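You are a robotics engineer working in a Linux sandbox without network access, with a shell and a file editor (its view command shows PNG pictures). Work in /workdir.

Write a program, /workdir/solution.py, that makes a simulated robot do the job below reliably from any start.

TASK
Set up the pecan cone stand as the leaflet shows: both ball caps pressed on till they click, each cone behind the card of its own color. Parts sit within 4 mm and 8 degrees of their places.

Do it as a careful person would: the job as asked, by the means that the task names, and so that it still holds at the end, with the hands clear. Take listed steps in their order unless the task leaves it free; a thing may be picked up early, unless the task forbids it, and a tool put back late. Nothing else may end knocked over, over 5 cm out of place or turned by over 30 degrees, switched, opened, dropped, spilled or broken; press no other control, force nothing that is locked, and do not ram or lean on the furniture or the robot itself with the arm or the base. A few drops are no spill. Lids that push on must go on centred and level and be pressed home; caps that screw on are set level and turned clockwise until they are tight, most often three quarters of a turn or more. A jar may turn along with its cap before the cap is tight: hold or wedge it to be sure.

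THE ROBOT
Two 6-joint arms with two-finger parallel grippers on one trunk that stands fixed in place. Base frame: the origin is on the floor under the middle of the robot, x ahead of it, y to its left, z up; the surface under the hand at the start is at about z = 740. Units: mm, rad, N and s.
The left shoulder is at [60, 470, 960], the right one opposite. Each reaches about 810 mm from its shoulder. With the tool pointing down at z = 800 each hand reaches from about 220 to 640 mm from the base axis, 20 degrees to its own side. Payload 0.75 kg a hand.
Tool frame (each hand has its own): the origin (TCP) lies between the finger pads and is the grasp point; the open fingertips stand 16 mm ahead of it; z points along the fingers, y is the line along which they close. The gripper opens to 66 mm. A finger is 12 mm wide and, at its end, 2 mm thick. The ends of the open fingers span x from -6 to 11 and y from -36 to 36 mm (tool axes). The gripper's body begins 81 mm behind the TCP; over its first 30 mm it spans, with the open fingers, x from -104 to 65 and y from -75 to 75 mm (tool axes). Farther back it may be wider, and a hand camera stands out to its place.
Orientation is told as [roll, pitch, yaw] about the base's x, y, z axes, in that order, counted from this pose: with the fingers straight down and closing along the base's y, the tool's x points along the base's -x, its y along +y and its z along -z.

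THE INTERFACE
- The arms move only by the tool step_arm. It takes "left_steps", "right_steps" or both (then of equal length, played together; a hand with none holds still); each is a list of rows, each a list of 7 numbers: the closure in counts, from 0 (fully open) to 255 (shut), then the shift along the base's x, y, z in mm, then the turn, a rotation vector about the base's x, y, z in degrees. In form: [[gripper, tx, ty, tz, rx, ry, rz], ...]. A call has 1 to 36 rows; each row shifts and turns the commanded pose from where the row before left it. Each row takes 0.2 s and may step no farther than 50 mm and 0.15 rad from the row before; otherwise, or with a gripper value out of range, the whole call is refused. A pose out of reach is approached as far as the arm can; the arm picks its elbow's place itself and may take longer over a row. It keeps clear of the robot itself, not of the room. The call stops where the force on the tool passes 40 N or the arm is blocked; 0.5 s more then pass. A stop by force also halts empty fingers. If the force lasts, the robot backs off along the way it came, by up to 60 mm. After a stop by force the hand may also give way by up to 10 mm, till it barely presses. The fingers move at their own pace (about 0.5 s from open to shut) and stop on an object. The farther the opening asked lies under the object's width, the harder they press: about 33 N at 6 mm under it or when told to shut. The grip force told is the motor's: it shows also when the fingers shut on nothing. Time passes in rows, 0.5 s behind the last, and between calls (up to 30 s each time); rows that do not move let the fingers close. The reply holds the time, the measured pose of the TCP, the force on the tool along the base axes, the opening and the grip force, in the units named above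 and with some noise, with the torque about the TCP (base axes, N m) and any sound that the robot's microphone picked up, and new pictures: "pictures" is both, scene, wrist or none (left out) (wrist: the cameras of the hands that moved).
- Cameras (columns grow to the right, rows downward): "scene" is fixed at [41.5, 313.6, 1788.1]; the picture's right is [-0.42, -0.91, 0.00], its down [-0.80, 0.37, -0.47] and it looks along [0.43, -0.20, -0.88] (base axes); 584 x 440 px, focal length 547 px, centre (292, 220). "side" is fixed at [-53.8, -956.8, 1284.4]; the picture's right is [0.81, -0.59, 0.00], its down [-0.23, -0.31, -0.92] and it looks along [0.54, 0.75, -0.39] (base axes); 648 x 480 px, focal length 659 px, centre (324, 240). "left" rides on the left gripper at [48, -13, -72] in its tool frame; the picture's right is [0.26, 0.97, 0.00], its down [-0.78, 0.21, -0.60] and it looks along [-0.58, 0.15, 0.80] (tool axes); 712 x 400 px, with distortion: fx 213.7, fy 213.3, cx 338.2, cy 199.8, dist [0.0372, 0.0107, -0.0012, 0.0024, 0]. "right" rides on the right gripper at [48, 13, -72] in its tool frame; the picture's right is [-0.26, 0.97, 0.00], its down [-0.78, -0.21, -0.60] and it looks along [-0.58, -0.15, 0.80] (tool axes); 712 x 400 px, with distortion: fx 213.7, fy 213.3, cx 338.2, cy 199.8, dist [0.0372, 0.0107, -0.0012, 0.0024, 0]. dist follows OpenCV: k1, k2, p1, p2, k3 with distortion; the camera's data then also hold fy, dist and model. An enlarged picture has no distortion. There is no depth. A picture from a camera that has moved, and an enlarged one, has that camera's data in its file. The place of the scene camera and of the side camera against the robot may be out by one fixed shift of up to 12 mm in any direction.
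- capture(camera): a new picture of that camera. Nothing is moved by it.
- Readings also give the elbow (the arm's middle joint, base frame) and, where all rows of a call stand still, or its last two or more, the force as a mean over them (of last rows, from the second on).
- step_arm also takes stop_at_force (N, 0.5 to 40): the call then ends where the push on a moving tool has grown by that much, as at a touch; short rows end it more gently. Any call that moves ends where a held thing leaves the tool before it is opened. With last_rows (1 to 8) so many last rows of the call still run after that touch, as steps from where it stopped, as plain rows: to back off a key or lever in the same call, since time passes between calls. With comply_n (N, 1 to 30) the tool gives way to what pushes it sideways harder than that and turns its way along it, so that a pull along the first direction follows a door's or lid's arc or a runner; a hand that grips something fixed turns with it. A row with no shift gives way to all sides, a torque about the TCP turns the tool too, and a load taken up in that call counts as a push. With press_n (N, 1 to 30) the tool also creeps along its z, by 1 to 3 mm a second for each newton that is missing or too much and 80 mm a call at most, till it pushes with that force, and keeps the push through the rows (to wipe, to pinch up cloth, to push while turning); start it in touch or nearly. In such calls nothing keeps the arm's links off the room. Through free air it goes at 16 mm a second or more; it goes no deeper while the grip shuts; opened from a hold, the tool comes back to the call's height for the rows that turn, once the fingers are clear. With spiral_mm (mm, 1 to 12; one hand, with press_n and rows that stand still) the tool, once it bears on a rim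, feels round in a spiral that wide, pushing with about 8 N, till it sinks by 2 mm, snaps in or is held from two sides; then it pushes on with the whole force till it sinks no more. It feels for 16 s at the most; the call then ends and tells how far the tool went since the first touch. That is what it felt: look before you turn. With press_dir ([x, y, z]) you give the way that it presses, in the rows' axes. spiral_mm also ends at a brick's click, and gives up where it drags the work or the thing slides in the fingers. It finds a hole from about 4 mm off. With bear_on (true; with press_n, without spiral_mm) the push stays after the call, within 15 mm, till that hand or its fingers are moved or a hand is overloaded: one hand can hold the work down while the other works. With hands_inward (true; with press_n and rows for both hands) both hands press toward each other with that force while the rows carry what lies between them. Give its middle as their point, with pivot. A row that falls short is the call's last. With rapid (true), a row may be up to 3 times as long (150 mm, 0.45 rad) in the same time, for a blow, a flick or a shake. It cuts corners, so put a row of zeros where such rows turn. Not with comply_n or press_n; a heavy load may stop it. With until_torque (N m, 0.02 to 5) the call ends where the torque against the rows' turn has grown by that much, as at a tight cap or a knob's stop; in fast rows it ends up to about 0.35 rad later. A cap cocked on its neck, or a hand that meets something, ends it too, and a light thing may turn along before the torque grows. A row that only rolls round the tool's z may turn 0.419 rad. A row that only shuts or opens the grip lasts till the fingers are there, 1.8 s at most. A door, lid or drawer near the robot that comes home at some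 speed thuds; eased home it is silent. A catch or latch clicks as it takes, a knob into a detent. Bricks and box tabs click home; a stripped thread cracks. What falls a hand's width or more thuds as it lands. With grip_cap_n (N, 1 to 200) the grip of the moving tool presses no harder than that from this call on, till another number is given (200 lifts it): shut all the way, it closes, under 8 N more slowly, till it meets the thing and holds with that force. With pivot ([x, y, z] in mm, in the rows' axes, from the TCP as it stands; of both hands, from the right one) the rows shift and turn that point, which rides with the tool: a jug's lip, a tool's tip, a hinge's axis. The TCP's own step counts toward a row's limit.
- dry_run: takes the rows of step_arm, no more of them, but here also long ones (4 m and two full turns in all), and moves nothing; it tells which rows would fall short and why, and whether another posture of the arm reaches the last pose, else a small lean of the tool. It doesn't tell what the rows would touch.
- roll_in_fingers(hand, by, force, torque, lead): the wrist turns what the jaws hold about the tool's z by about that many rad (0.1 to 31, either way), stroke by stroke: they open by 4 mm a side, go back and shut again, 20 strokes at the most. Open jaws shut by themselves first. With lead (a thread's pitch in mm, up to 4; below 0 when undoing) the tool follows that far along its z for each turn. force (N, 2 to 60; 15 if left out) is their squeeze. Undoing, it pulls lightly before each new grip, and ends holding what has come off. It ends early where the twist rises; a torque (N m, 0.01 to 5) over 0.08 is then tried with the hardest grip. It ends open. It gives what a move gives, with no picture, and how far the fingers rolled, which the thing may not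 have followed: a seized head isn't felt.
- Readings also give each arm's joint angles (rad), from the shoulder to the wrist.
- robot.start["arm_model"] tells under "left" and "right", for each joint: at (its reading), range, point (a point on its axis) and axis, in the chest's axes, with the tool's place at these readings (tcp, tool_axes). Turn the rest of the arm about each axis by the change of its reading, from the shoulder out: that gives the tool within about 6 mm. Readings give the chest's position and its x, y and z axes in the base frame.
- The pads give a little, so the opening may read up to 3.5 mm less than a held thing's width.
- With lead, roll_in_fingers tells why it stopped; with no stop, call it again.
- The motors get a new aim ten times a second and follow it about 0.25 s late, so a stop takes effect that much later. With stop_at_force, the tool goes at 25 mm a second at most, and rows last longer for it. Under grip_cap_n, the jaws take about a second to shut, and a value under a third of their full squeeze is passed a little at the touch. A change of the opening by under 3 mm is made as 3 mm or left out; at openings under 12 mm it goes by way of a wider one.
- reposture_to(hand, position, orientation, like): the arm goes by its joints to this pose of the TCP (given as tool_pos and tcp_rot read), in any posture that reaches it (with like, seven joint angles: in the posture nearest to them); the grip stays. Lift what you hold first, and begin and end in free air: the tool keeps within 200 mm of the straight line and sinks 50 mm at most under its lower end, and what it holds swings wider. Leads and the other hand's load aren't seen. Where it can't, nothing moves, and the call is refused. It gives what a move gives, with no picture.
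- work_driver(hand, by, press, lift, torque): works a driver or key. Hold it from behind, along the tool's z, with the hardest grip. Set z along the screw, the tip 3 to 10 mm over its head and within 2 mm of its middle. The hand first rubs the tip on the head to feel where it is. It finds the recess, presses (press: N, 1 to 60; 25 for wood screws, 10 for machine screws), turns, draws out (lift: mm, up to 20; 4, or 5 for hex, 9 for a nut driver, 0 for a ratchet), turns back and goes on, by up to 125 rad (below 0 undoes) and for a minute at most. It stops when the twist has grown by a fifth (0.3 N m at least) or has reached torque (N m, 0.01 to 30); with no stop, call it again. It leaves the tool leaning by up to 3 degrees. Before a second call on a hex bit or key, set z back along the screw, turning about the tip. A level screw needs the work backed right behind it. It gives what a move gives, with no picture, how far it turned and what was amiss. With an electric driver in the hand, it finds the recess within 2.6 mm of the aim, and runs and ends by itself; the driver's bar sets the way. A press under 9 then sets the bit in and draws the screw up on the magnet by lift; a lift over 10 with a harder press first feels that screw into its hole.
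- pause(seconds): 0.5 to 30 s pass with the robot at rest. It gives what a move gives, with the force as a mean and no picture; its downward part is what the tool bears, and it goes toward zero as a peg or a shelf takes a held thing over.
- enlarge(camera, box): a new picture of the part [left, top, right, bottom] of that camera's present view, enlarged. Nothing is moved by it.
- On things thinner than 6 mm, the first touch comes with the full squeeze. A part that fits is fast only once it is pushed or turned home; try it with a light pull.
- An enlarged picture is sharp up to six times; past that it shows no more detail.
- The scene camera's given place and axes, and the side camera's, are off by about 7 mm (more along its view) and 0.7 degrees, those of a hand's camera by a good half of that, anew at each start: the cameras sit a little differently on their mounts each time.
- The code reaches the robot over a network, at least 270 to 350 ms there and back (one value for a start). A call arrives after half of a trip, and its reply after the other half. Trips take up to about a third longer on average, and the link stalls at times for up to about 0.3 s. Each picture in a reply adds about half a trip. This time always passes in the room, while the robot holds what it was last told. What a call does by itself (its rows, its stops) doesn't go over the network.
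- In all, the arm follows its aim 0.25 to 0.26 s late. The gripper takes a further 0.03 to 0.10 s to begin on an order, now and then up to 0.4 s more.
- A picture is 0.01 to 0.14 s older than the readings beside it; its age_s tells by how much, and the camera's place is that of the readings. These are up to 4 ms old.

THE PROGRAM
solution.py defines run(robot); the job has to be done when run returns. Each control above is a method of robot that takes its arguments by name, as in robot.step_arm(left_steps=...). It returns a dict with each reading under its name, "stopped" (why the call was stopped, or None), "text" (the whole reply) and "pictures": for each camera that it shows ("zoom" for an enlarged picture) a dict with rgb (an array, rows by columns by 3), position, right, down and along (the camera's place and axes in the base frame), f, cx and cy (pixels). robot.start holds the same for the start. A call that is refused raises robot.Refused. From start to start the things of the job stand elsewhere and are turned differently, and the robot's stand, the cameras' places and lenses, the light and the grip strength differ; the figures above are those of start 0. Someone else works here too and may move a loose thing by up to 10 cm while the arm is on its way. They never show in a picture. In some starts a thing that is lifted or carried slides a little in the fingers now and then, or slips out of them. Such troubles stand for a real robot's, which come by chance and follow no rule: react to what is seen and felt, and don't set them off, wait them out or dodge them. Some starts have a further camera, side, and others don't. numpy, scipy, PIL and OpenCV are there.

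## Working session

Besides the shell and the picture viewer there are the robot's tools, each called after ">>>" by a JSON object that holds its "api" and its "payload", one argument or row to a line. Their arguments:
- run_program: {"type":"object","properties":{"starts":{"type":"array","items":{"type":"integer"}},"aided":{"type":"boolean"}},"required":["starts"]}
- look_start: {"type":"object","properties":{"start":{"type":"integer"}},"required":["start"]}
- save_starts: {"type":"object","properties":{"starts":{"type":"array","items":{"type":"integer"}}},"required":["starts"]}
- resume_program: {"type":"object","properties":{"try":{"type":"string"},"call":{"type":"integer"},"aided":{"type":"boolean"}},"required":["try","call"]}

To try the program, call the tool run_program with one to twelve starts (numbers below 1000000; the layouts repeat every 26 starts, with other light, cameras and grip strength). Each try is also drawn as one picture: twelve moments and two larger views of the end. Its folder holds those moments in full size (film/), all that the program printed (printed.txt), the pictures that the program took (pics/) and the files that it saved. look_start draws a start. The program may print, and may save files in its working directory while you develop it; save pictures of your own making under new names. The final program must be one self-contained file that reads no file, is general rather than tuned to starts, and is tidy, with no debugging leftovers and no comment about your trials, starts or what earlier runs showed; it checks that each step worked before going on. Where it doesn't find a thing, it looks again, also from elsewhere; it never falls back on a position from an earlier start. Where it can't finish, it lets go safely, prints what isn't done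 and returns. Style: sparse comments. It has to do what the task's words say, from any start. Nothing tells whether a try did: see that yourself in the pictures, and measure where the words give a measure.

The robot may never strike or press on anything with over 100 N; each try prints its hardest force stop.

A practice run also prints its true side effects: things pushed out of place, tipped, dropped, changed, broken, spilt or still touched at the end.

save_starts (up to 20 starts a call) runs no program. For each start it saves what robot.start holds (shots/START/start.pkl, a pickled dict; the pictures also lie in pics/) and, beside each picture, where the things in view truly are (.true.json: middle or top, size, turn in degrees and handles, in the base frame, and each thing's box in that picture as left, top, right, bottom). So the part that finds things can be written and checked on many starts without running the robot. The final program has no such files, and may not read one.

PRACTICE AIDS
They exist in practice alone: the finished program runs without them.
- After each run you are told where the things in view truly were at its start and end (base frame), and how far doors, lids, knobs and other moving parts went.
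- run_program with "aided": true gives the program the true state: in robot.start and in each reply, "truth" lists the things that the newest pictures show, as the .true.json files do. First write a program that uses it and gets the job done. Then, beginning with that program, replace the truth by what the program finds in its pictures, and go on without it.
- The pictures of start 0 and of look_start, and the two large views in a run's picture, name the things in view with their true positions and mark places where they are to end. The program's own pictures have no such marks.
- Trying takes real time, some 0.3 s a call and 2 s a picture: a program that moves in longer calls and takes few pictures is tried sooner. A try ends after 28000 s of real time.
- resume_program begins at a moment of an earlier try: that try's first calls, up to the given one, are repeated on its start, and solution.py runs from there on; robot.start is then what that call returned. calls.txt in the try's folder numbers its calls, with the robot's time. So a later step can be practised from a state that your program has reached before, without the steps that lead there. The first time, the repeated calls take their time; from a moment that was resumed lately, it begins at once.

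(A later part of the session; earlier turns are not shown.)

```bash
cd /workdir; cat src/h_plan.py src/i_skill.py
```

```text
# ---------------------------------------------------------------- holds

def pinch(point, closing, approach):
    R = np.column_stack([np.cross(closing, approach), closing, approach])
    return pose(R, point - R @ TIP)


class Grips:
    """The ways to hold a kind of thing, as tool poses in its frame; turns leave the thing looking the same."""

    def __init__(self, kind, closing, width, opening, rise, points, leans, turns=1, past=0.0, force=200, ups=(Z,)):
        self.closing, self.width, self.opening, self.rise, self.force = closing, width, opening, rise, force
        self.turns = np.array([at(yaw=2 * np.pi * k / turns) for k in range(turns)])
        hand, thing = arm_bodies(1)[2], Thing(kind)
        half = thing.shape.box_half @ abs(ups[0])
        # to get hold of something very thin, the fingertips have to go on down till they touch what it lies on
        self.sink = 3.3 * (half < 2)
        poses, costs = [], []
        for (point, cost), up, lean, sense in product(points, ups, rad(leans), (1, -1)):
            approach = rot(closing * lean) @ -up
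            lift = 5 * abs(np.sin(lean)) * ((point - thing.shape.middle) @ up + half < 4)
            hand.T = pinch(point + past * approach + lift * up, sense * closing, approach)
            if gap(hand, thing, 10) > 6:
                poses.append(hand.T)
                costs.append(cost + 0.6 * lean ** 2)
        self.poses, self.costs = np.array(poses), np.array(costs)


def both_ways(most, step):
    return np.arange(-most, most + 1, step)


LIFTS = {
    "board": Grips("board", X, 10, 22, 50, [((0, 5, 66), 0), ((0, 25, 88), 0.3), ((0, -20, 66), 0.3)], both_ways(50, 10)),
    "shelf": Grips("shelf", Y, 54, 66, 30, [((x, 0, 2.5), abs(x) / 25) for x in (-50, 0, 50)], both_ways(40, 10), turns=2),
    "cap": Grips("cap", Y, 23.6, 36, 35, [((0, 0, 10.9), 0)], range(0, 51, 10), turns=24, past=4),
    "cone": Grips("cone", Y, 41, 58, 40, [((0, 0, 95), 0)], range(20, 111, 10), turns=24, past=5, force=12),
    "post": Grips("post", Y, 18, 32, 40, [((0, 0, 60), 0)], range(0, 91, 10), turns=24, past=5),
    "sign": Grips("sign", Y, 16, 34, 35, [((x, 0, 26), abs(x) / 40) for x in (-50, -25, 0, 25, 50)], both_ways(60, 15)),
    "card": Grips("card", Y, 2, 14, 25, [((0, 0, 35), 0)], both_ways(30, 10))}
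# a sign that stands far off and across the arms' way is taken with the hand leaning over it, which tips it into the fingers
FAR_OFF = Grips("sign", Y, 16, 50, 35, [((x, 0, 26), abs(x) / 30) for x in both_ways(100, 25)], both_ways(60, 15))
TIPS = [twist(np.r_[0, 4 * np.sin(angle), 0, angle * X], 26 * Z) for angle in rad(both_ways(55, 10))]
LIFTS["sign"].turns = FAR_OFF.turns = LIFTS["shelf"].turns
# what has toppled is taken by its edges, and passed to the other hand
EDGES = {
    "board": Grips("board", Y, 58, 66, 35, [((0, 35, 95), 0)], both_ways(45, 15), ups=(X, -X)),
    "sign": Grips("sign", Z, 44, 60, 35, [((x, 0, 22), abs(x) / 60) for x in (-50, 0, 50)], both_ways(45, 15), past=3, ups=(Y,)),
    "card": Grips("card", X, 56, 66, 25, [((0, 1.5, 16), 0)], both_ways(20, 10), force=8, ups=(Y,))}
SLIDES = {
    "base": Grips("base", X, 10.4, 17.5, 35, [((u, v, 9), abs(v) / 200) for u in (-122.8, 122.8) for v in (-36, 0, 62)],
                  both_ways(45, 15)),
    "shelf": Grips("shelf", X, 37.5, 53, 30, [((u, 0, 3), 0) for u in (-34, 34)], both_ways(30, 15)),
    "sign": Grips("sign", Y, 16, 40, 35, [((x, 0, 24), abs(x) / 200) for x in (-112, -70, 70, 112)], both_ways(60, 15))}


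def toppled(thing):
    return thing.rest > 0 and thing.kind in EDGES


def lifts(thing):
    return (EDGES if toppled(thing) else LIFTS)[thing.kind]


def strain(arm, T):
    """How near to their limits tool poses bring the joints; infinite beyond them."""
    q = inverse(arm.side, T) - arm.errors[:6]
    spare = np.minimum(q - LOW, HIGH - q)
    return np.where(spare.min(-1) > 0.04, 6 * (np.maximum(0.4 - spare, 0) ** 2).sum(-1), np.inf)


class Stances:
    """What it costs an arm to hold a thing at each of many poses, by grip and turn; room is checked on demand."""

    def __init__(self, cell, arm, thing, poses, grips, rise, extra=0.0, slant=0.3):
        self.cell, self.arm, self.thing, self.poses, self.grips, self.rise = cell, arm, thing, np.array(poses), grips, rise
        self.holds = grips.turns[None] @ grips.poses[:, None]
        tools = self.poses[0] @ self.holds
        fit = (abs(tools[..., 2, 1]) <= slant) & (tools[..., 2, 2] < 0.2)
        crooked = 0.5 * (tools[fit][:, 2, 1] / slant) ** 2
        tools = self.poses[:, None] @ self.holds[fit]
        self.cost = np.full((len(poses),) + fit.shape, np.inf)
        self.cost[:, fit] = (strain(arm, tools) + strain(arm, raised(tools, rise + 8))) / 2 + crooked
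        self.cost += np.reshape(extra, (-1, 1, 1)) + grips.costs[:, None] / 2
        self.best, self.checked = self.cost.min(2), set()

    def hold(self, p, g):
        return self.holds[g, self.cost[p, g].argmin()]

    def confirm(self, p, g):
        """Whether the best turn for this pose and grip is known to have room; else its cost is put right."""
        key = p, g, self.cost[p, g].argmin()
        if key in self.checked:
            return True
        self.checked.add(key)
        self.cost[key] += self.cell.crowding(self.arm, self.thing, self.poses[p] @ self.holds[key[1:]], self.grips, self.rise)
        self.best[p, g] = self.cost[p, g].min()
        return False


def resting(x, y, yaw, level=TABLE):
    """Many poses on a level."""
    T = np.zeros(np.shape(x) + (4, 4)) + at(z=level)
    T[..., 0, 0], T[..., 0, 1], T[..., 0, 3] = np.cos(yaw), -np.sin(yaw), x
    T[..., 1, 0], T[..., 1, 1], T[..., 1, 3] = np.sin(yaw), np.cos(yaw), y
    return T


def footprint(thing, poses):
    """For many poses of a thing, points that cover what it takes up of the table."""
    P = np.vstack(thing.shape.corners)
    outline = P[ConvexHull(apply(poses[0], P)[:, :2]).vertices]
    rim = np.vstack([np.linspace(a, b, int(norm(b - a) / 14) + 1, endpoint=False)
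                     for a, b in zip(outline, np.roll(outline, 1, 0))])
    P = np.vstack([rim[::k] * share + outline.mean(0) * (1 - share) for k, share in ((1, 1), (2, 0.7), (3, 0.4), (9, 0.1))])
    return P @ poses[:, :2, :3].transpose(0, 2, 1) + poses[:, None, :2, 3]


def floor_room(prints, things):
    """The least distance on the table between each footprint and the things."""
    free = np.ones((600, 400), np.uint8)
    cells = lambda P: np.round((P + [0, 900]) / 3).astype(np.int32)
    for thing in things:
        for corners in thing.shape.corners:
            cv2.fillConvexPoly(free, cv2.convexHull(cells(apply(thing.T, corners)[:, :2])), 0)
    cell = np.clip(cells(prints), 0, [399, 599])
    return 3 * np.minimum(cv2.distanceTransform(free, cv2.DIST_L2, 5), 99)[cell[..., 1], cell[..., 0]].min(-1)


# ---------------------------------------------------------------- plans

class Planner(Cell):
    """Works out which arm takes a thing how, and where it goes next."""

    def __init__(self, robot):
        super().__init__(robot)
        # tool poses at which something went wrong in the present step
        self.setbacks = []

    def crowding(self, arm, thing, tool, grips, rise):
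        """What the lack of room for the open hand costs at a tool pose and above it, and what a setback there does."""
        others, room = self.obstacles(thing)[:-1], 12.0
        least = -2.5 * (thing is arm.held)
        for height in (0, rise / 2, rise):
            q = arm.solve(raised(tool, height))
            if q is None:
                return np.inf
            room = self.room(arm, q, grips.opening, others, room)
            if room < least or any(gap(part, self.table, 20) < part.margin for part in arm.ghosts[2:4]):
                return np.inf
        again = sum(norm(untwist(tool @ inv(T), T[:3, 3]) * [1, 1, 0.2, 100, 100, 100]) < 14 for T in self.setbacks)
        return (1 - room / 12) ** 2 + 0.8 * again

    def stances(self, thing, poses, rise=0.0, extra=0.0, grips=None):
        grips = grips or LIFTS[thing.kind]
        return [Stances(self, arm, thing, poses, grips, max(rise, grips.rise), extra) for arm in self.arms.values()]

    def direct(self, starts, ends):
        """The cheapest carry by one arm: cost, arm, hold, and the pose of the thing at its end."""
        for _ in range(3000):
            costs = np.array([a.best[0] + b.best for a, b in zip(starts, ends)])
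            k, p, g = np.unravel_index(costs.argmin(), costs.shape)
            if costs[k, p, g] == np.inf:
                break
            if starts[k].confirm(0, g) and ends[k].confirm(p, g):
                return costs[k, p, g], starts[k].arm, starts[k].hold(0, g), ends[k].poses[p]
        return np.inf, None, None, None

    def by_table(self, starts, stops, ends):
        """The cheapest carry to a stop from which another carry leads to the end; given like a direct one."""
        for _ in range(3000):
            first, second = (np.hstack([a.best[0] + b.best for a, b in zip(some, stops)]) for some in (starts, ends))
            costs = first.min(1) + second.min(1)
            p = costs.argmin()
            if costs[p] == np.inf:
                break
            (k, g), (j, h) = (divmod(leg[p].argmin(), leg.shape[1] // 2) for leg in (first, second))
            if starts[k].confirm(0, g) and ends[j].confirm(0, h) and stops[k].confirm(p, g) and stops[j].confirm(p, h):
                return costs[p], starts[k].arm, starts[k].hold(0, g), stops[k].poses[p]
        return np.inf, None, None, None

    def by_hand(self, thing, starts, ends):
        """The cheapest way from hand to hand: cost, giver, its hold, the pose of the thing, and the holds of both."""
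        x, y, z, yaw = np.mgrid[290:400:50, -140:61:100, 1010:1071:60, 0:360:30].reshape(4, -1)
        poses = resting(x, y, rad(yaw)) @ pose(between(UPRIGHT, RESTS[thing.kind][thing.rest][0], 0.5 * toppled(thing))[:3, :3])
        poses[:, 2, 3] = z
        given, taken = copy(starts[0].grips), copy(ends[0].grips)
        given.turns = taken.turns = given.turns[:1]
        aloft = lambda some, grips: some.best[0] + Stances(self, some.arm, thing, poses, grips, 10,
                                                           slant=0.8 if toppled(thing) else 0.3).best
        costs = np.array([aloft(starts[k], given)[:, :, None] + aloft(ends[1 - k], taken)[:, None] for k in (0, 1)])
        tips = [grips.poses[:, :3, :3] @ TIP + grips.poses[:, :3, 3] for grips in (given, taken)]
        costs[..., norm(tips[0][:, None] - tips[1], axis=2) < 40 * (not toppled(thing))] = np.inf
        for _ in range(1500):
            k, p, g, h = np.unravel_index(costs.argmin(), costs.shape)
            if costs[k, p, g, h] == np.inf:
                break
            for some, index, part in ((starts[k], g, costs[k, :, g]), (ends[1 - k], h, costs[k, :, :, h])):
                before = some.best[0, index]
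                if not some.confirm(0, index):
                    part += some.best[0, index] - before
                    break
            else:
                giver, taker, holds = starts[k].arm, ends[1 - k].arm, (given.poses[g], taken.poses[h])
                others, load = self.obstacles(thing), (thing.shape, inv(holds[0]))
                for away, before in ((0, 0), (0, 45), (60, 0)):
                    q, other = giver.solve(backed(poses[p] @ holds[0], away)), taker.solve(backed(poses[p] @ holds[1], before))
                    if q is None or other is None:
                        break
                    hands = self.hand_at(giver, q, given.width), self.hand_at(taker, other, taken.opening)
                    if min(gap(a, b, 15) for a, b in product(*hands)) < 15:
                        costs[:, :, g, h] = np.inf
                        break
                    if min(self.room(taker, other, taken.opening, giver.ghosts + others, 5),
                           self.room(giver, q, given.opening, others, 5, load)) < 5:
                        break
                else:
                    return costs[k, p, g, h], giver, starts[k].hold(0, g), poses[p], holds
                costs[k, p, g, h] = np.inf
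        return np.inf, None, None, None, None

    def hand_at(self, arm, q, width):
        arm.place(arm.ghosts, q, width)
        return arm.ghosts[:3]

    def stops(self, thing, keep_clear=()):
        poses, extra = self.free_spots(thing, keep_clear)
        return self.stances(thing, poses, extra=extra)

    def free_spots(self, thing, keep_clear=()):
        """Poses in which a thing can be laid down on the table, or a shelf on the other one, and what each costs."""
        rest, period = RESTS[thing.kind][0]
        x, y, yaw = np.mgrid[int(self.edge):660:18, -440:507:22, 0:period:15].reshape(3, -1)
        poses = resting(x, y, rad(yaw)) @ rest
        prints = footprint(thing, poses)
        room = floor_room(prints, self.obstacles(*self.family(thing))[:-1] + list(keep_clear))
        extra = np.where(room > 14, (np.maximum(45 - room, 0) / 30) ** 2, np.inf)
        extra += np.where(prints[..., 0].min(1) > self.edge + 6, 0, np.inf)
        extra += norm(poses[:, :2, 3] - thing.T[:2, 3], axis=1) / 1500
        for other in self.all("shelf") * (thing.kind == "shelf"):
            if other is not thing and self.family(other) == [other] and other.on is None:
                # set off to one side, so that the fingers can't catch both
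                tops = np.array([other.T @ at(y=y, z=10) for y in (-11, 11)])
                clear = floor_room(footprint(thing, tops), keep_clear) > 10
                poses, extra = np.vstack([poses, tops]), np.r_[extra, np.where(clear, -1.0, np.inf)]
        pick = np.argsort(extra)[:min(np.isfinite(extra).sum(), 2500)]
        if not len(pick):
            raise Trouble(f"there is no room to lay the {thing} down")
        return poses[pick], extra[pick]

    def way_over_table(self, thing, worth, movable=()):
        """Poses through which a thing can be slid to where worth, a cost of poses, is least."""
        here = np.r_[thing.T[:2, 3], yaw_of(thing.T)]
        steps = np.mgrid[-24:5, -16:17, 0:36]
        nodes = steps.reshape(3, -1).T * [15, 15, rad(10)] + here
        poses = resting(*nodes.T)
        start = np.flatnonzero(~steps.any(0).ravel())[0]
        prints = footprint(thing, poses)
        room = floor_room(prints, self.obstacles(thing, *movable)[:-1])
        toll = 1 + (np.maximum(28 - room, 0) / 8) ** 2
        for other in movable:
            toll += {"shelf": 0.3, "cap": 1.0}.get(other.kind, 4.0) * (floor_room(prints, [other]) < 14)
        free = np.flatnonzero((room >= min(9, room[start] - 1)) & (nodes[:, 0] >= min(self.edge + 60, here[0])))
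        tools = poses[free, None] @ SLIDES[thing.kind].poses
        holdable = np.zeros((len(nodes), 2 * tools.shape[1]), bool)
        holdable[free] = np.hstack([np.isfinite(strain(arm, tools)) for arm in self.arms.values()])
        links = []
        for step in np.delete(np.mgrid[-1:2, -1:2, -1:2].reshape(3, -1).T, 13, 0):
            ahead = np.ravel_multi_index((np.array(np.unravel_index(free, steps.shape[1:])).T + step).T, steps.shape[1:],
                                         mode=("clip", "clip", "wrap"))
            ok = (holdable[free] & holdable[ahead]).any(1) & (ahead != free)
            links.append(np.c_[free, ahead, 0.02 * norm(step) * (toll[free] + toll[ahead]) / 2][ok])
        a, b, length = np.vstack(links).T
        graph = csr_array((length, (a.astype(np.int32), b.astype(np.int32))), shape=(len(nodes),) * 2)
        costs, before = dijkstra(graph, indices=start, return_predecessors=True)
        reached = np.isfinite(costs)
        costs[reached] += worth(poses[reached]) + 0.15 * toll[reached]
        costs[start] -= 0.3
        way = [costs.argmin()]
        if costs[way[0]] == np.inf:
            return None
        while way[0] != start:
            way.insert(0, before[way[0]])
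        return poses[way]


# ---------------------------------------------------------------- handling

# how far the hand may run ahead of a thing that it slides
LEAD = np.array([7, 7, 0, 0, 0, rad(5)])


def surroundings(thing, margin):
    P = apply(thing.T, np.vstack(thing.shape.corners))
    return np.array(slices(np.c_[P.min(0) - margin, P.max(0) + margin]))


class Handler(Planner):
    """Takes things up, passes them on, slides them and lays them down."""

    def sight(self, cameras, P, focus):
        for thing, sure in zip(focus, self.look(cameras, P, focus)):
            if sure < 0.45:
                raise Trouble(f"the {thing} isn't to be seen where it should be")

    def line_up(self, arm, target, points, tolerance, onward=10, look=None):
        """Brings points that ride with the tool over their places; look, on the way, puts the target right."""
        for attempt in range(6):
            arm.descend(target(), onward, (0.7, 0.45, 0.33)[min(attempt, 2)])
            miss = arm.miss(target(), points)
            if look and attempt == 0:
                look()
            elif norm(miss[:, :2], axis=1).max() < tolerance * (1 + 0.2 * attempt) and abs(miss[:, 2]).max() < 1.5:
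                return

    def grasp(self, arm, thing, hold, grips):
        arm.set_fingers(grips.opening)
        above = lambda: raised(thing.T @ hold, grips.rise)
        self.travel(arm, above())
        close = self.snap(arm.name, np.vstack([round_about(apply(thing.T @ hold, TIP), 65), surroundings(thing, 25)]))
        sure, = self.fit([close], {thing: 5})
        for moved in self.review([close] + [self.snap(camera, round_about(thing.middle, 210)) for camera in self.fixed], thing):
            raise Trouble(f"the {moved} isn't where it was")
        if sure < 0.45:
            raise Trouble(f"the {thing} isn't to be seen where it should be")
        goal = aim = raised(thing.T @ hold, -grips.sink)
        leeway = 1.7 if thing.kind == "sign" else 1.0
        for tolerance in (2.2, 3, 4):
            self.line_up(arm, above, [TIP], leeway, grips.rise)
            arm.move(aim, speed=8)
            miss = arm.miss(goal, TIP)
            if norm(miss) < tolerance * leeway:
                return self.shut_on(arm, thing, hold, grips)
            if norm(miss) > 7 * leeway:
                break
            aim = at(*np.clip(0.7 * miss, -2.5, 2.5)) @ goal
            arm.move(above(), speed=10)
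        raise Trouble(f"the fingers don't get down round the {thing}")

    def shut_on(self, arm, thing, hold, grips):
        if arm.load > 8 and not grips.sink:
            arm.move(raised(arm.T, 1.5))
        slip = untwist(inv(arm.T) @ thing.T @ hold, TIP) * [1, 0, 1, 0, 1, 0]
        arm.set_fingers(0, grips.force)
        if not -4.5 < arm.width - grips.width < 3:
            raise Trouble(f"the fingers missed the {thing}")
        arm.least_width = 0.7 * arm.width - 0.2
        arm.hold(thing, twist(slip, TIP) @ inv(hold))

    def take(self, arm, thing, hold, tip=UPRIGHT):
        grips, thing.berths = lifts(thing) if tip is UPRIGHT else FAR_OFF, [thing.T]
        self.grasp(arm, thing, tip @ hold, grips)
        arm.hold(thing, arm.grip @ tip)
        arm.move(raised(arm.T, 13), speed=4)
        arm.move(raised(arm.T, grips.rise - 10), speed=10)

    def let_go(self, arm, grips):
        arm.held = None
        arm.set_fingers(grips.opening)
        arm.move(raised(arm.T, grips.rise), speed=10)

    def best_stance(self, arm, poses, rise, extra=0.0):
        """Of these poses for the held thing and of the turns that leave it looking the same, takes the handiest."""
        grips = copy(lifts(arm.held))
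        grips.poses, grips.costs = inv(arm.grip)[None], np.zeros(1)
        stances = Stances(self, arm, arm.held, poses, grips, max(rise, grips.rise), extra)
        while stances.best.min() < np.inf:
            p = stances.best.argmin()
            if stances.confirm(p, 0):
                arm.hold(arm.held, inv(stances.hold(p, 0)))
                return poses[p]
        raise Trouble(f"the {arm.held} sits awkwardly in the fingers")

    def watch_held(self, arm, P, others=(), play=3):
        self.sight([arm.name, *self.fixed], P, {arm.held: play, **{t: play for t in others}})

    def lay(self, arm, T):
        thing = arm.held
        self.best_stance(arm, [T], 0)
        tool = lambda height: raised(T, height) @ inv(arm.grip)
        self.travel(arm, tool(25))
        P = surroundings(Thing(thing.kind, T=T), 35)
        self.watch_held(arm, P)
        self.line_up(arm, lambda: tool(12), [TIP], 2.0)
        arm.move(tool(-2), speed=4)
        thing.T, thing.on = T, None
        for under in self.all(thing.kind):
            if norm(T[:3, 3] - raised(under.T, 10)[:3, 3]) < 15 and T[2, 3] > under.T[2, 3] + 5:
                thing.sit(under, inv(under.T) @ raised(at(*T[:2, 3], TABLE, yaw_of(T)), 10), sliding(1.5, 0.8))
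        self.let_go(arm, lifts(thing))
        self.sight([arm.name], P, {thing: 5})

    def back_off(self, arm):
        """Gets a hand clear of what it was working on; it keeps what it has lifted."""
        thing = arm.held
        if arm.has_dropped:
            self.lose(thing)
            arm.held = None
        elif thing and thing.kind in SLIDES and thing.T[2, 3] < TABLE + 4:
            thing.T, thing.on, arm.held = at(*thing.T[:2, 3], TABLE, yaw_of(thing.T)), None, None
        if arm.closure == 255 and not arm.held:
            arm.set_fingers(arm.width + 8)
        if arm.T[2, 3] < 1000:
            arm.sweep([arm.q, self.above(arm, arm.q, arm.T[2, 3] + 45)], speed=8)

    def recover(self):
        """Gets both hands out of the way, and looks where everything is."""
        arms = sorted(self.arms.values(), key=lambda arm: arm.held is not None)
        for arm in arms:
            self.back_off(arm)
        for arm in arms + arms[:1]:
            with suppress(Trouble):
                self.park(arm)
        views = [view for camera in self.fixed for view in self.overview(camera)]
        self.review(views)
        self.gather(views)
        self.look_about(views)

    def hand_over(self, giver, T, holds):
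        """Takes the held thing to T, where the other hand takes it over."""
        thing, taker, grips = giver.held, self.other(giver), lifts(giver.held)
        given, taken = holds
        turn = min(grips.turns, key=lambda turn: norm(turn @ inv(giver.grip) - given))
        giver.hold(thing, giver.grip @ inv(turn))
        self.travel(giver, T @ inv(giver.grip))
        taker.set_fingers(LIFTS[thing.kind].opening)
        before = lambda: backed(thing.T @ taken, 45)
        self.travel(taker, before(), giving_way=False)
        P = round_about(thing.middle, 130)
        self.sight([taker.name, giver.name], P, {thing: 3})
        self.line_up(taker, before, [TIP], 1.5)
        taker.move(thing.T @ taken, speed=8)
        self.shut_on(taker, thing, taken, LIFTS[thing.kind])
        giver.held, thing.rest = None, 0
        giver.set_fingers(grips.opening)
        giver.move(backed(giver.T, 60), speed=12)
        self.park(giver)

    def slide(self, thing, way):
        """Slides a thing along as much of the way as one hold allows."""
        grips = SLIDES[thing.kind]
        options = [Stances(self, arm, thing, way, grips, grips.rise) for arm in self.arms.values()]
        while True:
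            costs = np.array([stances.best for stances in options])
            lasting = np.isfinite(costs.cumsum(1))
            gains = np.where(lasting, 1 - 0.25 * np.minimum(costs, 3), 0).sum(1)
            k, g = np.unravel_index(gains.argmax(), gains.shape)
            count = lasting[k, :, g].sum()
            if count < 2:
                raise Trouble(f"there is no hold to slide the {thing} by")
            if all(options[k].confirm(p, g) for p in range(count)):
                break
        arm = options[k].arm
        self.grasp(arm, thing, grips.poses[g], grips)
        lead = np.zeros(6)
        for first in range(1, count, 3):
            part = way[first:min(first + 3, count)]
            arm.move(*(twist(lead, T[:3, 3]) @ T @ inv(arm.grip) for T in part), speed=8)
            self.set_level(arm, thing)
            lead = np.clip(0.5 * lead + 0.7 * untwist(part[-1] @ inv(thing.T), thing.T[:3, 3]), -LEAD, LEAD)
        arm.move(arm.T)
        arm.held, thing.on = None, None
        self.let_go(arm, grips)
        self.sight([arm.name, "scene"], surroundings(thing, 20), {thing: 5})

    def set_level(self, arm, thing):
        """Looks where a thing has got to that is held but lies on the table."""
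        thing.T, thing.on, arm.held = at(*thing.T[:2, 3], TABLE, yaw_of(thing.T)), None, None
        self.sight([arm.name, "scene"], surroundings(thing, 20), {thing: 10})
        arm.hold(thing, inv(arm.T) @ thing.T)
```

```bash
cd /workdir; cat src/f_sight.py src/g_motion.py
```

```text
# ---------------------------------------------------------------- what is where

KIT = (("base", None, 1), ("shelf", None, 2), ("sign", "dark", 1), ("cone", "red", 2), ("cone", "green", 2),
       ("cone", "blue", 2), ("cap", "red", 2), ("leaflet", "white", 1))
WORK_MIDDLE, WORK_HALF = np.array([520.0, 0.0, TABLE]), np.array([330.0, 520.0])


def round_about(centre, half, height=0.0):
    """The corners of a box that stands on centre."""
    half = half * np.ones(2)
    return np.array(slices(((-half[0], half[0]), (-half[1], half[1]), (0, height)))) + centre


class Calibration:
    """The errors of an arm, as a freedom of the views of its camera."""

    def __init__(self, arm):
        self.arm, self.z, self.readings = arm, arm.errors / ERRORS, {}

    def set(self, z):
        for view, q in self.readings.items():
            view.T = squared_up(self.arm.camera_at(q, z * ERRORS) @ inv(self.arm.camera_at(q, self.z * ERRORS)) @ view.T)
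        self.z, self.arm.errors = z, z * ERRORS
        self.arm.update()

    def slopes(self, q):
        T = self.arm.camera_at(q, self.z * ERRORS)
        moved = (self.arm.camera_at(q, (self.z + d) * ERRORS) for d in np.eye(len(ERRORS)) * 1e-3)
        return np.array([untwist(M @ inv(T), T[:3, 3]) for M in moved]).T * 1e3

    def motion(self, trace):
        if trace.view not in self.readings:
            return np.zeros((len(trace), len(ERRORS)))
        return -trace.motion(trace.view.eye) @ self.slopes(self.readings[trace.view])


class Snapshot:
    """The state of a fit, and how good it is."""

    def __init__(self, movable, freedoms, merit=-np.inf, sure=()):
        self.poses, self.zs = {m: squared_up(m.T) for m in movable}, {f: f.z for f in freedoms}
        self.merit, self.sure = merit, sure

    def restore(self):
        for m, T in self.poses.items():
            m.T = T
        for freedom, z in self.zs.items():
            freedom.z = z


class Scene:
    """The things on the table and the cameras that keep track of them."""

    def __init__(self, robot):
        self.robot, self.things, self.edge = robot, [], None
        # each thing that has yet to be found, with those that sit on it
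        self.lost = [stocked_rack()] + [[Thing(kind, paint)] for kind, paint, count in KIT for _ in range(count)]
        self.arms = {name: Arm(robot, name) for name in SIDES}
        self.lenses = {name: View(picture) for name, picture in robot.start["pictures"].items()}
        self.fixed = {name: lens.T for name, lens in self.lenses.items() if name not in SIDES}

    def all(self, kind, paint=None):
        return [t for t in self.things if t.kind == kind and paint in (None, t.paint)]

    def family(self, thing):
        return [thing] + [member for t in self.things if t.on is thing for member in self.family(t)]

    def screens(self):
        return [part for arm in self.arms.values() for part in arm.bodies]

    def lens(self, camera):
        arm, like = self.arms.get(camera), self.lenses[camera]
        T = arm.camera_on(arm.T, arm.errors) if arm else self.fixed[camera]
        return Lens(T, like.f, like.c, like.w, like.h, self.screens())

    def snap(self, camera, P):
        """A picture of the camera, enlarged to hold the points P."""
        lens = self.lens(camera)
        size = np.array([lens.w, lens.h])
        uv = np.clip(lens.project(np.asarray(P))[0], 0, size)
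        half = size / 2 * np.clip((np.ptp(uv, axis=0) / size).max(), 1 / 6, 1)
        middle = np.clip((uv.min(0) + uv.max(0)) / 2, half, size - half)
        box = np.r_[middle - half, middle + half].round().astype(int).tolist()
        view = View(self.robot.enlarge(camera=camera, box=box)["pictures"]["zoom"], camera)
        if camera in self.arms:
            self.arms[camera].stand_at(view.T @ inv(self.arms[camera].mount))
        view.T, view.screens = self.lens(camera).T, [copy(part) for part in self.screens()]
        return view

    def lose(self, thing, fallen=True):
        group = self.family(thing)
        self.things, thing.on = [t for t in self.things if t not in group], None
        thing.fallen = fallen and thing.kind not in ("base", "rack")
        self.lost.append(group)

    def gather(self, views, centre=WORK_MIDDLE, half=WORK_HALF):
        """Adds those of the lost things that show in the views; for a fallen one, the first has to be a hand's."""
        for group in [group for group in self.lost if views[0].camera in self.arms or not group[0].fallen]:
            sure, T = detect(views, group, centre, half, self.things)
            if sure > 0.68:
                self.lost.remove(group)
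                self.things += group
                self.find_at(group, T, views[0])

    def find_at(self, group, T, view):
        """Notes where a thing has turned up, how it lies and on what."""
        put(group, T)
        thing, rests = group[0], [rest for rest, _ in RESTS[group[0].kind]]
        thing.on, thing.rest = None, int(np.argmin([tilt_of(T @ inv(rest)) for rest in rests]))
        if thing.rest and thing.kind in BLANKS and upside_down(view, thing):
            thing.T = thing.T @ twist(np.r_[0, 0, 0, np.pi * Y], thing.shape.middle)
        floors = [t for t in self.things if t.kind in FLOORS and t.middle[2] < thing.middle[2] - 4 and gap(thing, t, 3) < 3]
        lie = thing.T @ inv(rests[thing.rest])
        if floors and thing.fallen:
            thing.on = max(floors, key=lambda t: t.middle[2])
        elif tilt_of(lie) < rad(4) and abs(lie[2, 3] - TABLE) < 3.5:
            put(group, at(*lie[:2, 3], TABLE, yaw_of(lie)) @ rests[thing.rest])
            thing.fallen = False

    def review(self, views, sought=None):
        """Looks anew for the things that the views should show and hardly do; gives those that have moved or gone."""
        changed = []
        near_by = [t for t in self.things if not sought or norm(t.middle - sought.middle) < 120 + t.shape.radius]
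        for thing in sorted(near_by, key=lambda t: t.on is not None):
            if thing not in self.things or thing.kind == "leaflet" or isinstance(thing.on, Arm):
                continue
            group, before = self.family(thing), copy(thing)
            others = [t for t in self.things if t not in group]
            sure = quality([Trace(view, group, others, most=150) for view in views], thing)
            shown = share_shown(views, group, others)
            if sure > (0.93 if thing is sought else 0.6) or shown < 0.3 or thing.fallen and sure > 0.5:
                continue
            near, T = rate(views, group, before.T, others)
            far, S = detect(views, group, before.middle, (140, 140), others)
            if far > max(near + (0.04 if thing is sought or not sought else 0.2), 0.68):
                T = S
            elif near < max(sure + 0.1, 0.68) or thing.on is not None:
                T = before.T
            put(group, before.T)
            if norm(apply(T, thing.shape.middle) - before.middle) > 4:
                self.find_at(group, T, views[0])
                changed.append(thing)
            elif max(sure, near) < 0.3 and (thing is sought or thing.on is None and shown > 0.6):
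                self.lose(thing)
                changed.append(thing)
        return changed

    def find_edge(self, views):
        """Where the table ends on the robot's side."""
        xs = np.arange(360.0, 150, -3)
        P = np.array([[(x, y, TABLE) for y in range(-400, 500, 20)] for x in xs])
        drops = []
        for view in views:
            v, u, shown = view.pixels(P)
            light = np.where(shown & ~view.covered(self.things)[v, u], tone(view.smooth[v, u])[..., 0], np.nan)
            drops.append(light[:-4] - light[4:])
        drops = np.hstack(drops)
        steep = ((drops > 0.15).sum(1) > 0.6 * np.isfinite(drops).sum(1) + 3)
        nearest = min(apply(t.T, t.shape.wires)[:, 0].min() for t in self.things)
        self.edge = min(xs[4:][steep].max() + 3, nearest) if steep.any() else nearest

    def freedom(self, thing, scale):
        if thing.on is None or thing.fallen:
            L = spread((0.6, 0.6, 0.3), 0.35) if thing.fallen else sliding(0.6, 0.35)
            return Freedom(self.family(thing), L * scale, thing.middle)
        home = thing.on.T @ thing.seat
        pivot = apply(home, thing.pivot)
        L = np.kron(np.eye(2), home[:3, :3]) @ thing.play * scale
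        return Freedom(self.family(thing), L, pivot, untwist(thing.T @ inv(home), pivot))

    def look(self, cameras, P, focus):
        """Fits all that shows round the points P to new pictures.

        focus tells for some things how many times their usual play they may be off; gives how sure each of them is."""
        return self.fit([self.snap(camera, P) for camera in cameras], focus)

    def fit(self, views, focus):
        groups = [[t for t in self.family(thing) if t is thing or t not in focus] for thing in focus]
        groups.append([t for t in self.things if not any(t in group for group in groups)])
        traced = lambda: [[Trace(v, group, self.things, most=300) for v in views if group] for group in groups]
        arms = {}
        for name, arm in self.arms.items():
            riding = [m for v in views if v.camera == name for m in (v, *v.screens)] + [arm.held] * bool(arm.held)
            if riding:
                arms[arm] = Freedom(riding, spread(1.6, 0.4), arm.T[:3, 3] - arm.bias[:3], arm.bias)
        own = {thing: self.freedom(thing, focus.get(thing, 1)) for thing in self.things}
        freedoms = [*arms.values(), *own.values(), *map(Swell, views)]
        freedoms += [Freedom([v], spread(0.6, 0.05), next(iter([*focus, *self.things])).middle) for v in views if v.camera in self.fixed]
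        movable = views + self.things + [part for view in views for part in view.screens]
        best = first = Snapshot(movable, freedoms)
        for afresh, arms_by, things_too in ((True, 0, False), (True, 1, True), (False, len(groups), False), (False, 0, True)):
            (first if afresh else best).restore()
            traces = traced()
            for freedom in arms.values():
                search([t for some in traces[::-1][:arms_by] for t in some if len(t) > 15], freedom)
            for thing, some in zip(focus, traces * things_too):
                search(some, own[thing], scale=3 if isinstance(thing.on, Arm) and not afresh and best.sure[0] < 0.6 else 1)
            for reaches in ((5, 4, 3), (2, 2)):
                traces = traced()
                refine(sum(traces, []), freedoms, reaches)
            sure = [quality(some, thing) for thing, some in zip(focus, traces)]
            stray = sum(f.z @ f.z for f in arms.values())
            merit = np.mean(sure or 0) + 0.3 * support(traces[-1]) - 0.002 * stray - 0.01 * (best is not first)
            if merit > best.merit:
                best = Snapshot(movable, freedoms, merit, sure)
            if min(best.sure, default=0) > 0.8:
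                break
        best.restore()
        sure, biases = best.sure, {arm: f.L @ f.z for arm, f in arms.items()}
        for arm, bias in biases.items():
            arm.bias = bias
            if arm.held:
                arm.grip = squared_up(inv(arm.place(arm.bodies, arm.q, arm.width)) @ arm.held.T)
            arm.update()
        for card in self.all("card") * bool(min(sure, default=0) > 0.6):
            for view in views * (card.paint is None):
                card.tones.append(tone(view.smooth[within(Trace(view, [card], self.things), card)]))
        return sure

    def name_cards(self):
        """Tells the cards apart by the hues in which they have shown."""
        hues = {card: np.median(np.vstack([np.zeros(3), *card.tones]), 0) for card in self.all("card") if not card.paint}
        for paint, tint in (("red", Y), ("blue", Z), ("green", -Y - Z))[:len(hues)]:
            card = max(hues, key=lambda card: hues[card] @ tint)
            card.paint = paint
            del hues[card]


# ---------------------------------------------------------------- getting about

PLATFORM = 172
CALIBRATION_VIEWS = (((420, -300, 960), 0, 0, 0), ((430, -250, 960), 90, 0, 0), ((430, -250, 960), -70, 0, 0),
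                     ((450, -120, 960), -30, 30, 50), ((330, -120, 950), 50, 0, 0), ((400, -80, 950), 50, 35, 50),
                     ((300, -100, 950), 140, 20, 50), ((330, -330, 980), 20, 35, 30), ((400, -200, 960), 30, 30, 80),
                     ((380, -150, 980), -20, 15, 0), ((450, -200, 990), 110, 25, 20), ((350, -220, 970), 60, 40, 30))


def pointing(position, yaw=0.0, lean=0.0, toward=0.0):
    """A tool pose: fingers down, turned by yaw, then leaning toward a heading; in degrees."""
    return pose(rot(rz(rad(toward)) @ -Y * rad(lean)) @ rz(rad(yaw)) @ DOWN, position)


def grown_way(start, goal, clear):
    """A way through the joints' space, found by growing a tree of clear moves from either end; or None."""
    rng = np.random.default_rng(0)
    trees = [[start]], [[goal]]
    nearest = lambda tree, q: min(tree, key=lambda way: norm((way[-1] - q) * SWEEP))
    for k in range(1200):
        toward = start + (goal - start) * rng.random(6) + rng.normal(size=6) * 0.45 - [0, 0.4, 0, 0, 0, 0]
        toward = np.clip(toward, LOW + 0.05, HIGH - 0.05)
        way = nearest(trees[k % 2], toward)
        q = way[-1] + (toward - way[-1]) * min(1, rng.uniform(30, 150) / norm((toward - way[-1]) * SWEEP))
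        if clear(way[-1], q):
            trees[k % 2].append(way + [q])
            rest = nearest(trees[1 - k % 2], q)
            if clear(q, rest[-1]):
                way = (way + [q] + rest[::-1])[::-1 if k % 2 else 1]
                short = way[:1]
                while len(way) > 1:
                    way = way[next(i for i in range(len(way) - 1, 0, -1) if i == 1 or clear(way[0], way[i])):]
                    short.append(way[0])
                return short
    return None


class Cell(Scene):
    """The scene, with ways through it for the arms."""

    def __init__(self, robot):
        super().__init__(robot)
        self.table = body(0.0, 0.0, slices(((0, 1200), (-1200, 900), (600, TABLE))), pitch=5000)
        # the robot's own platform, and what lies to both sides of the work
        self.bounds = [body(margin, 0.0, slices(limits), pitch=5000) for margin, limits in (
            (5.0, ((-300, PLATFORM), (-700, 700), (600, 835))), (-20.0, ((-300, 1200), (590, 900), (600, 2000))),
            (5.0, ((200, 1200), (-1200, -590), (600, 860))))]
        self.parks = {}

    def other(self, arm):
        return next(a for a in self.arms.values() if a is not arm)

    def room(self, arm, q, width, others, limit, load=None):
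        """The least room, beyond their margins, between others and the arm at q with a load (shape and grip)."""
        T = arm.place(arm.ghosts, q, width)
        moving = arm.ghosts + ([Thing("load", T=T @ load[1], shape=load[0])] if load else [])
        apart = norm(np.array([m.middle for m in moving])[:, None] - [o.middle for o in others], axis=2)
        apart -= np.add.outer([m.shape.radius for m in moving], [o.shape.radius for o in others])
        for i, k in zip(*np.nonzero(apart < limit + 30)):
            margin = moving[i].margin + others[k].margin
            limit = min(limit, gap(moving[i], others[k], limit + margin) - margin)
        return limit

    def obstacles(self, *without):
        return [t for t in self.things if t not in without] + self.bounds + [self.table]

    def above(self, arm, q, height, inward=0):
        """The readings with the tool raised from where it is at q, and drawn in toward the shoulder."""
        T = arm.place(arm.ghosts, q, arm.width)
        T[2, 3] = max(T[2, 3], height)
        toward = unit((shoulder(arm.side) - T[:3, 3]) * [1, 1, 0])
        ways = (arm.solve(pose(p=toward * d) @ T) for d in range(inward, inward + 200, 20))
        return next((way for way in ways if way is not None), q)

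    def route(self, arm, goal, apart):
        """Joint readings to pass through on a clear way to goal, or None; there the arms are so far apart."""
        load = arm.held and (arm.held.shape, arm.grip)
        others = self.obstacles(arm.held) + self.other(arm).bodies
        room = lambda q, limit: self.room(arm, q, arm.width, others, limit, load)
        if self.room(arm, goal, arm.width, self.other(arm).bodies, apart, load) < apart:
            return None
        ends = [(q, room(q, 25)) for q in (arm.q, goal)]

        @cache
        def clear(a, b):
            a, b = np.array(a), np.array(b)
            length, gone = norm((b - a) * SWEEP), 0
            while gone < length:
                q = a + (b - a) * gone / length
                need = min(20, *(min(r - 2, 10) + 0.08 * norm((q - end) * SWEEP) for end, r in ends))
                spare = room(q, need + 40) - need
                if spare < 0:
                    return False
                gone += spare + max(need, 5) * 0.7
            return True

        options = [[arm.q, goal]]
        for height in (830, 880, 930, 990, 1050, 1110):
            a, b = (self.above(arm, q, height) for q in (arm.q, goal))
            for inward in (0, 100, 200):
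                via = [self.above(arm, q, height, inward) for q in (arm.q, goal)]
                options += [[arm.q, via[0], goal], [arm.q, via[1], goal], [arm.q, *via, goal], [arm.q, a, *via, b, goal]]
        for option in sorted(options, key=lambda o: norm(np.diff(o, axis=0) * SWEEP, axis=1).sum()):
            if all(clear(tuple(a), tuple(b)) for a, b in zip(option, option[1:])):
                return option
        return grown_way(arm.q, goal, lambda a, b: clear(tuple(a), tuple(b))) if apart < 10 else None

    def travel(self, arm, T, giving_way=True):
        """Takes the tool to T by a clear way; the other arm makes room if it has to."""
        if not arm.aim_known:
            arm.reset_aim()
        far = norm(T[:3, 3] - arm.T[:3, 3]) > 80
        if far:
            arm.bias = np.zeros(6)
            arm.update()
        goal = arm.solve(T)
        if goal is None:
            raise Trouble(f"out of the {arm.name} arm's reach")
        route = self.route(arm, goal, 30 if giving_way else 2)
        if route is None and giving_way:
            self.park(self.other(arm))
            route = self.route(arm, goal, 2)
        if route is None:
            raise Trouble(f"no clear way for the {arm.name} arm")
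        arm.sweep(route)
        if far:
            arm.reset_aim()

    def park(self, arm):
        self.travel(arm, self.parks[arm.name], giving_way=False)

    def parking_places(self, arm):
        """Poses out of the way, those first that hide least of the table from the fixed cameras."""
        P = WORK_MIDDLE + np.c_[np.mgrid[-280:281:40, -480:481:40].reshape(2, -1).T, np.zeros(15 * 25)]
        places = []
        for heading in (-70, -40, -10, 20, 50) if arm.side > 0 else (-5, -25, -45):
            T = pointing(shoulder(arm.side) + rz(rad(heading)) @ [270, 0, 110], heading)
            arm.place(arm.ghosts, arm.solve(T), OPEN)
            hidden = sum((~in_sight(eye[:3, 3], P, arm.ghosts)).mean() * (1 if name == "scene" else 0.3)
                         for name, eye in self.fixed.items())
            places.append((hidden + 0.0002 * arm.side * heading, T))
        return [T for _, T in sorted(places, key=lambda place: place[0])]

    def overview(self, camera):
        views = [self.snap(camera, round_about(np.array([500, y, TABLE]), (260, 200))) for y in (300, 20, -270)]
        for view in views:
            view.doubt = (12.0, 0.5)
        return views

    def survey(self):
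        """Finds the kit, and calibrates the cameras and the arms on it."""
        places = {name: self.parking_places(arm) for name, arm in self.arms.items()}
        views = []
        for turn in (1, 0):
            self.parks = {name: some[0 if turn else -1] for name, some in places.items()}
            for name, arm in self.arms.items():
                self.travel(arm, self.parks[name])
            views += self.overview("scene")
            self.gather(views[-3:])
            if len(self.lost) < 4:
                break
        if len(self.lost) > 9:
            raise Trouble("the kit isn't to be seen")
        self.parks = {name: some[0] for name, some in places.items()}
        views = self.calibrate(views)
        self.find_edge(views)
        for thing in [t for t in self.things if t.on is None]:
            traces = [Trace(view, self.family(thing), self.things) for view in views]
            if max(quality([trace], thing) * (len(trace) > 10) for trace in traces) < 0.6 or support(traces) < 0.4:
                self.lose(thing, fallen=False)
        self.gather(views)
        self.look_about([view for view in views if view.camera in self.fixed])
        return True

    def look_about(self, views):
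        """Searches the table for lost parts with the hands' cameras, first where such a part last was."""
        wanted = lambda: [group[0] for group in self.lost if group[0].kind != "leaflet"]
        spots = [np.array([x, y, TABLE]) for x in (340, 520, 700) for y in (-390, -130, 130, 390)]
        spots += [np.r_[thing.middle[:2], TABLE] for thing in wanted() if thing.fallen]
        while wanted() and spots:
            spot = spots.pop(np.argmin([norm(spot - wanted()[0].middle) for spot in spots]))
            arm = self.arms["left" if spot[1] > 0 else "right"]
            ahead = unit((spot - shoulder(arm.side)) * [1, 1, 0])
            heading = deg(np.arctan2(ahead[1], ahead[0]))
            lean = np.clip((norm(spot - shoulder(arm.side)) - 420) / 10, 0, 30)
            with suppress(Trouble):
                self.travel(arm, pointing(spot - (40 + 5 * lean) * ahead + 240 * Z, heading, lean, heading))
                close = self.snap(arm.name, round_about(spot, 150))
                self.fit([close], {})
                self.gather([close, *(view for view in views if view.inside(view.project(spot)[0]))], spot, (160, 190))

    def calibrate(self, views):
        fits = {name: Calibration(arm) for name, arm in self.arms.items()}
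        freedoms = [*fits.values(), Freedom(self.things, sliding(15, 0.8), WORK_MIDDLE)]
        freedoms += [self.freedom(thing, 5) for thing in self.things if thing.on is None]
        marks = [t for t in self.things if t.kind != "leaflet"]
        freedoms.append(Freedom(views, spread(9, 0.7), views[0].eye))
        traces = [Trace(view, marks) for view in views]
        doubt = refine(traces, freedoms, (5, 4, 3))
        for k, (name, arm) in enumerate(self.arms.items()):
            fit, own = fits[name], slice(k * len(ERRORS), (k + 1) * len(ERRORS))
            for (x, y, z), yaw, lean, toward in CALIBRATION_VIEWS:
                if len(fit.readings) == 8:
                    break
                try:
                    self.travel(arm, pointing((x, y if arm.side > 0 else 80 - y, z), arm.side * yaw, lean, arm.side * toward))
                except Trouble:
                    continue
                view = self.snap(name, apply(self.lens(name).T, [(-100, -93, 100), (110, 30, 100)]))
                J, expected = fit.slopes(arm.q), view.T
                S = J @ doubt[own, own] @ J.T + spread(2.5, 0.5) ** 2 + spread((12, 12, 0), 0) ** 2 * (not fit.readings)
                free = Freedom([view] + view.screens, 1.3 * np.linalg.cholesky(S), view.eye)
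                search([Trace(view, marks)], free, 1500)
                trace = Trace(view, marks)
                refine([trace], [free], (5, 4, 3, 2))
                if support([trace]) > 0.55:
                    eye = expected[:3, 3]
                    freedoms.append(Freedom([view], spread(0.4, 0.08), eye, untwist(view.T @ inv(expected), eye)))
                    fit.readings[view] = arm.q
                    traces.append(trace)
                    doubt = refine(traces, freedoms, (3, 2))
            self.park(arm)
            if len(fit.readings) < 5:
                raise Trouble(f"the {name} arm couldn't be calibrated")
        for camera in self.fixed.keys() - {"scene"}:
            some = [Trace(view, marks) for view in self.overview(camera)]
            free = Freedom([trace.view for trace in some], spread(10, 0.7), self.fixed[camera][:3, 3])
            search(some, free, 1500)
            refine(some, [free], (5, 4, 3, 2))
            if support(some) > 0.6:
                freedoms.append(free)
                traces += some
        views = [trace.view for trace in traces]
        refine([Trace(view, marks) for view in views], freedoms, (3, 2, 2))
        self.fixed = {view.camera: view.T for view in views if view.camera in self.fixed}
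        return views
```

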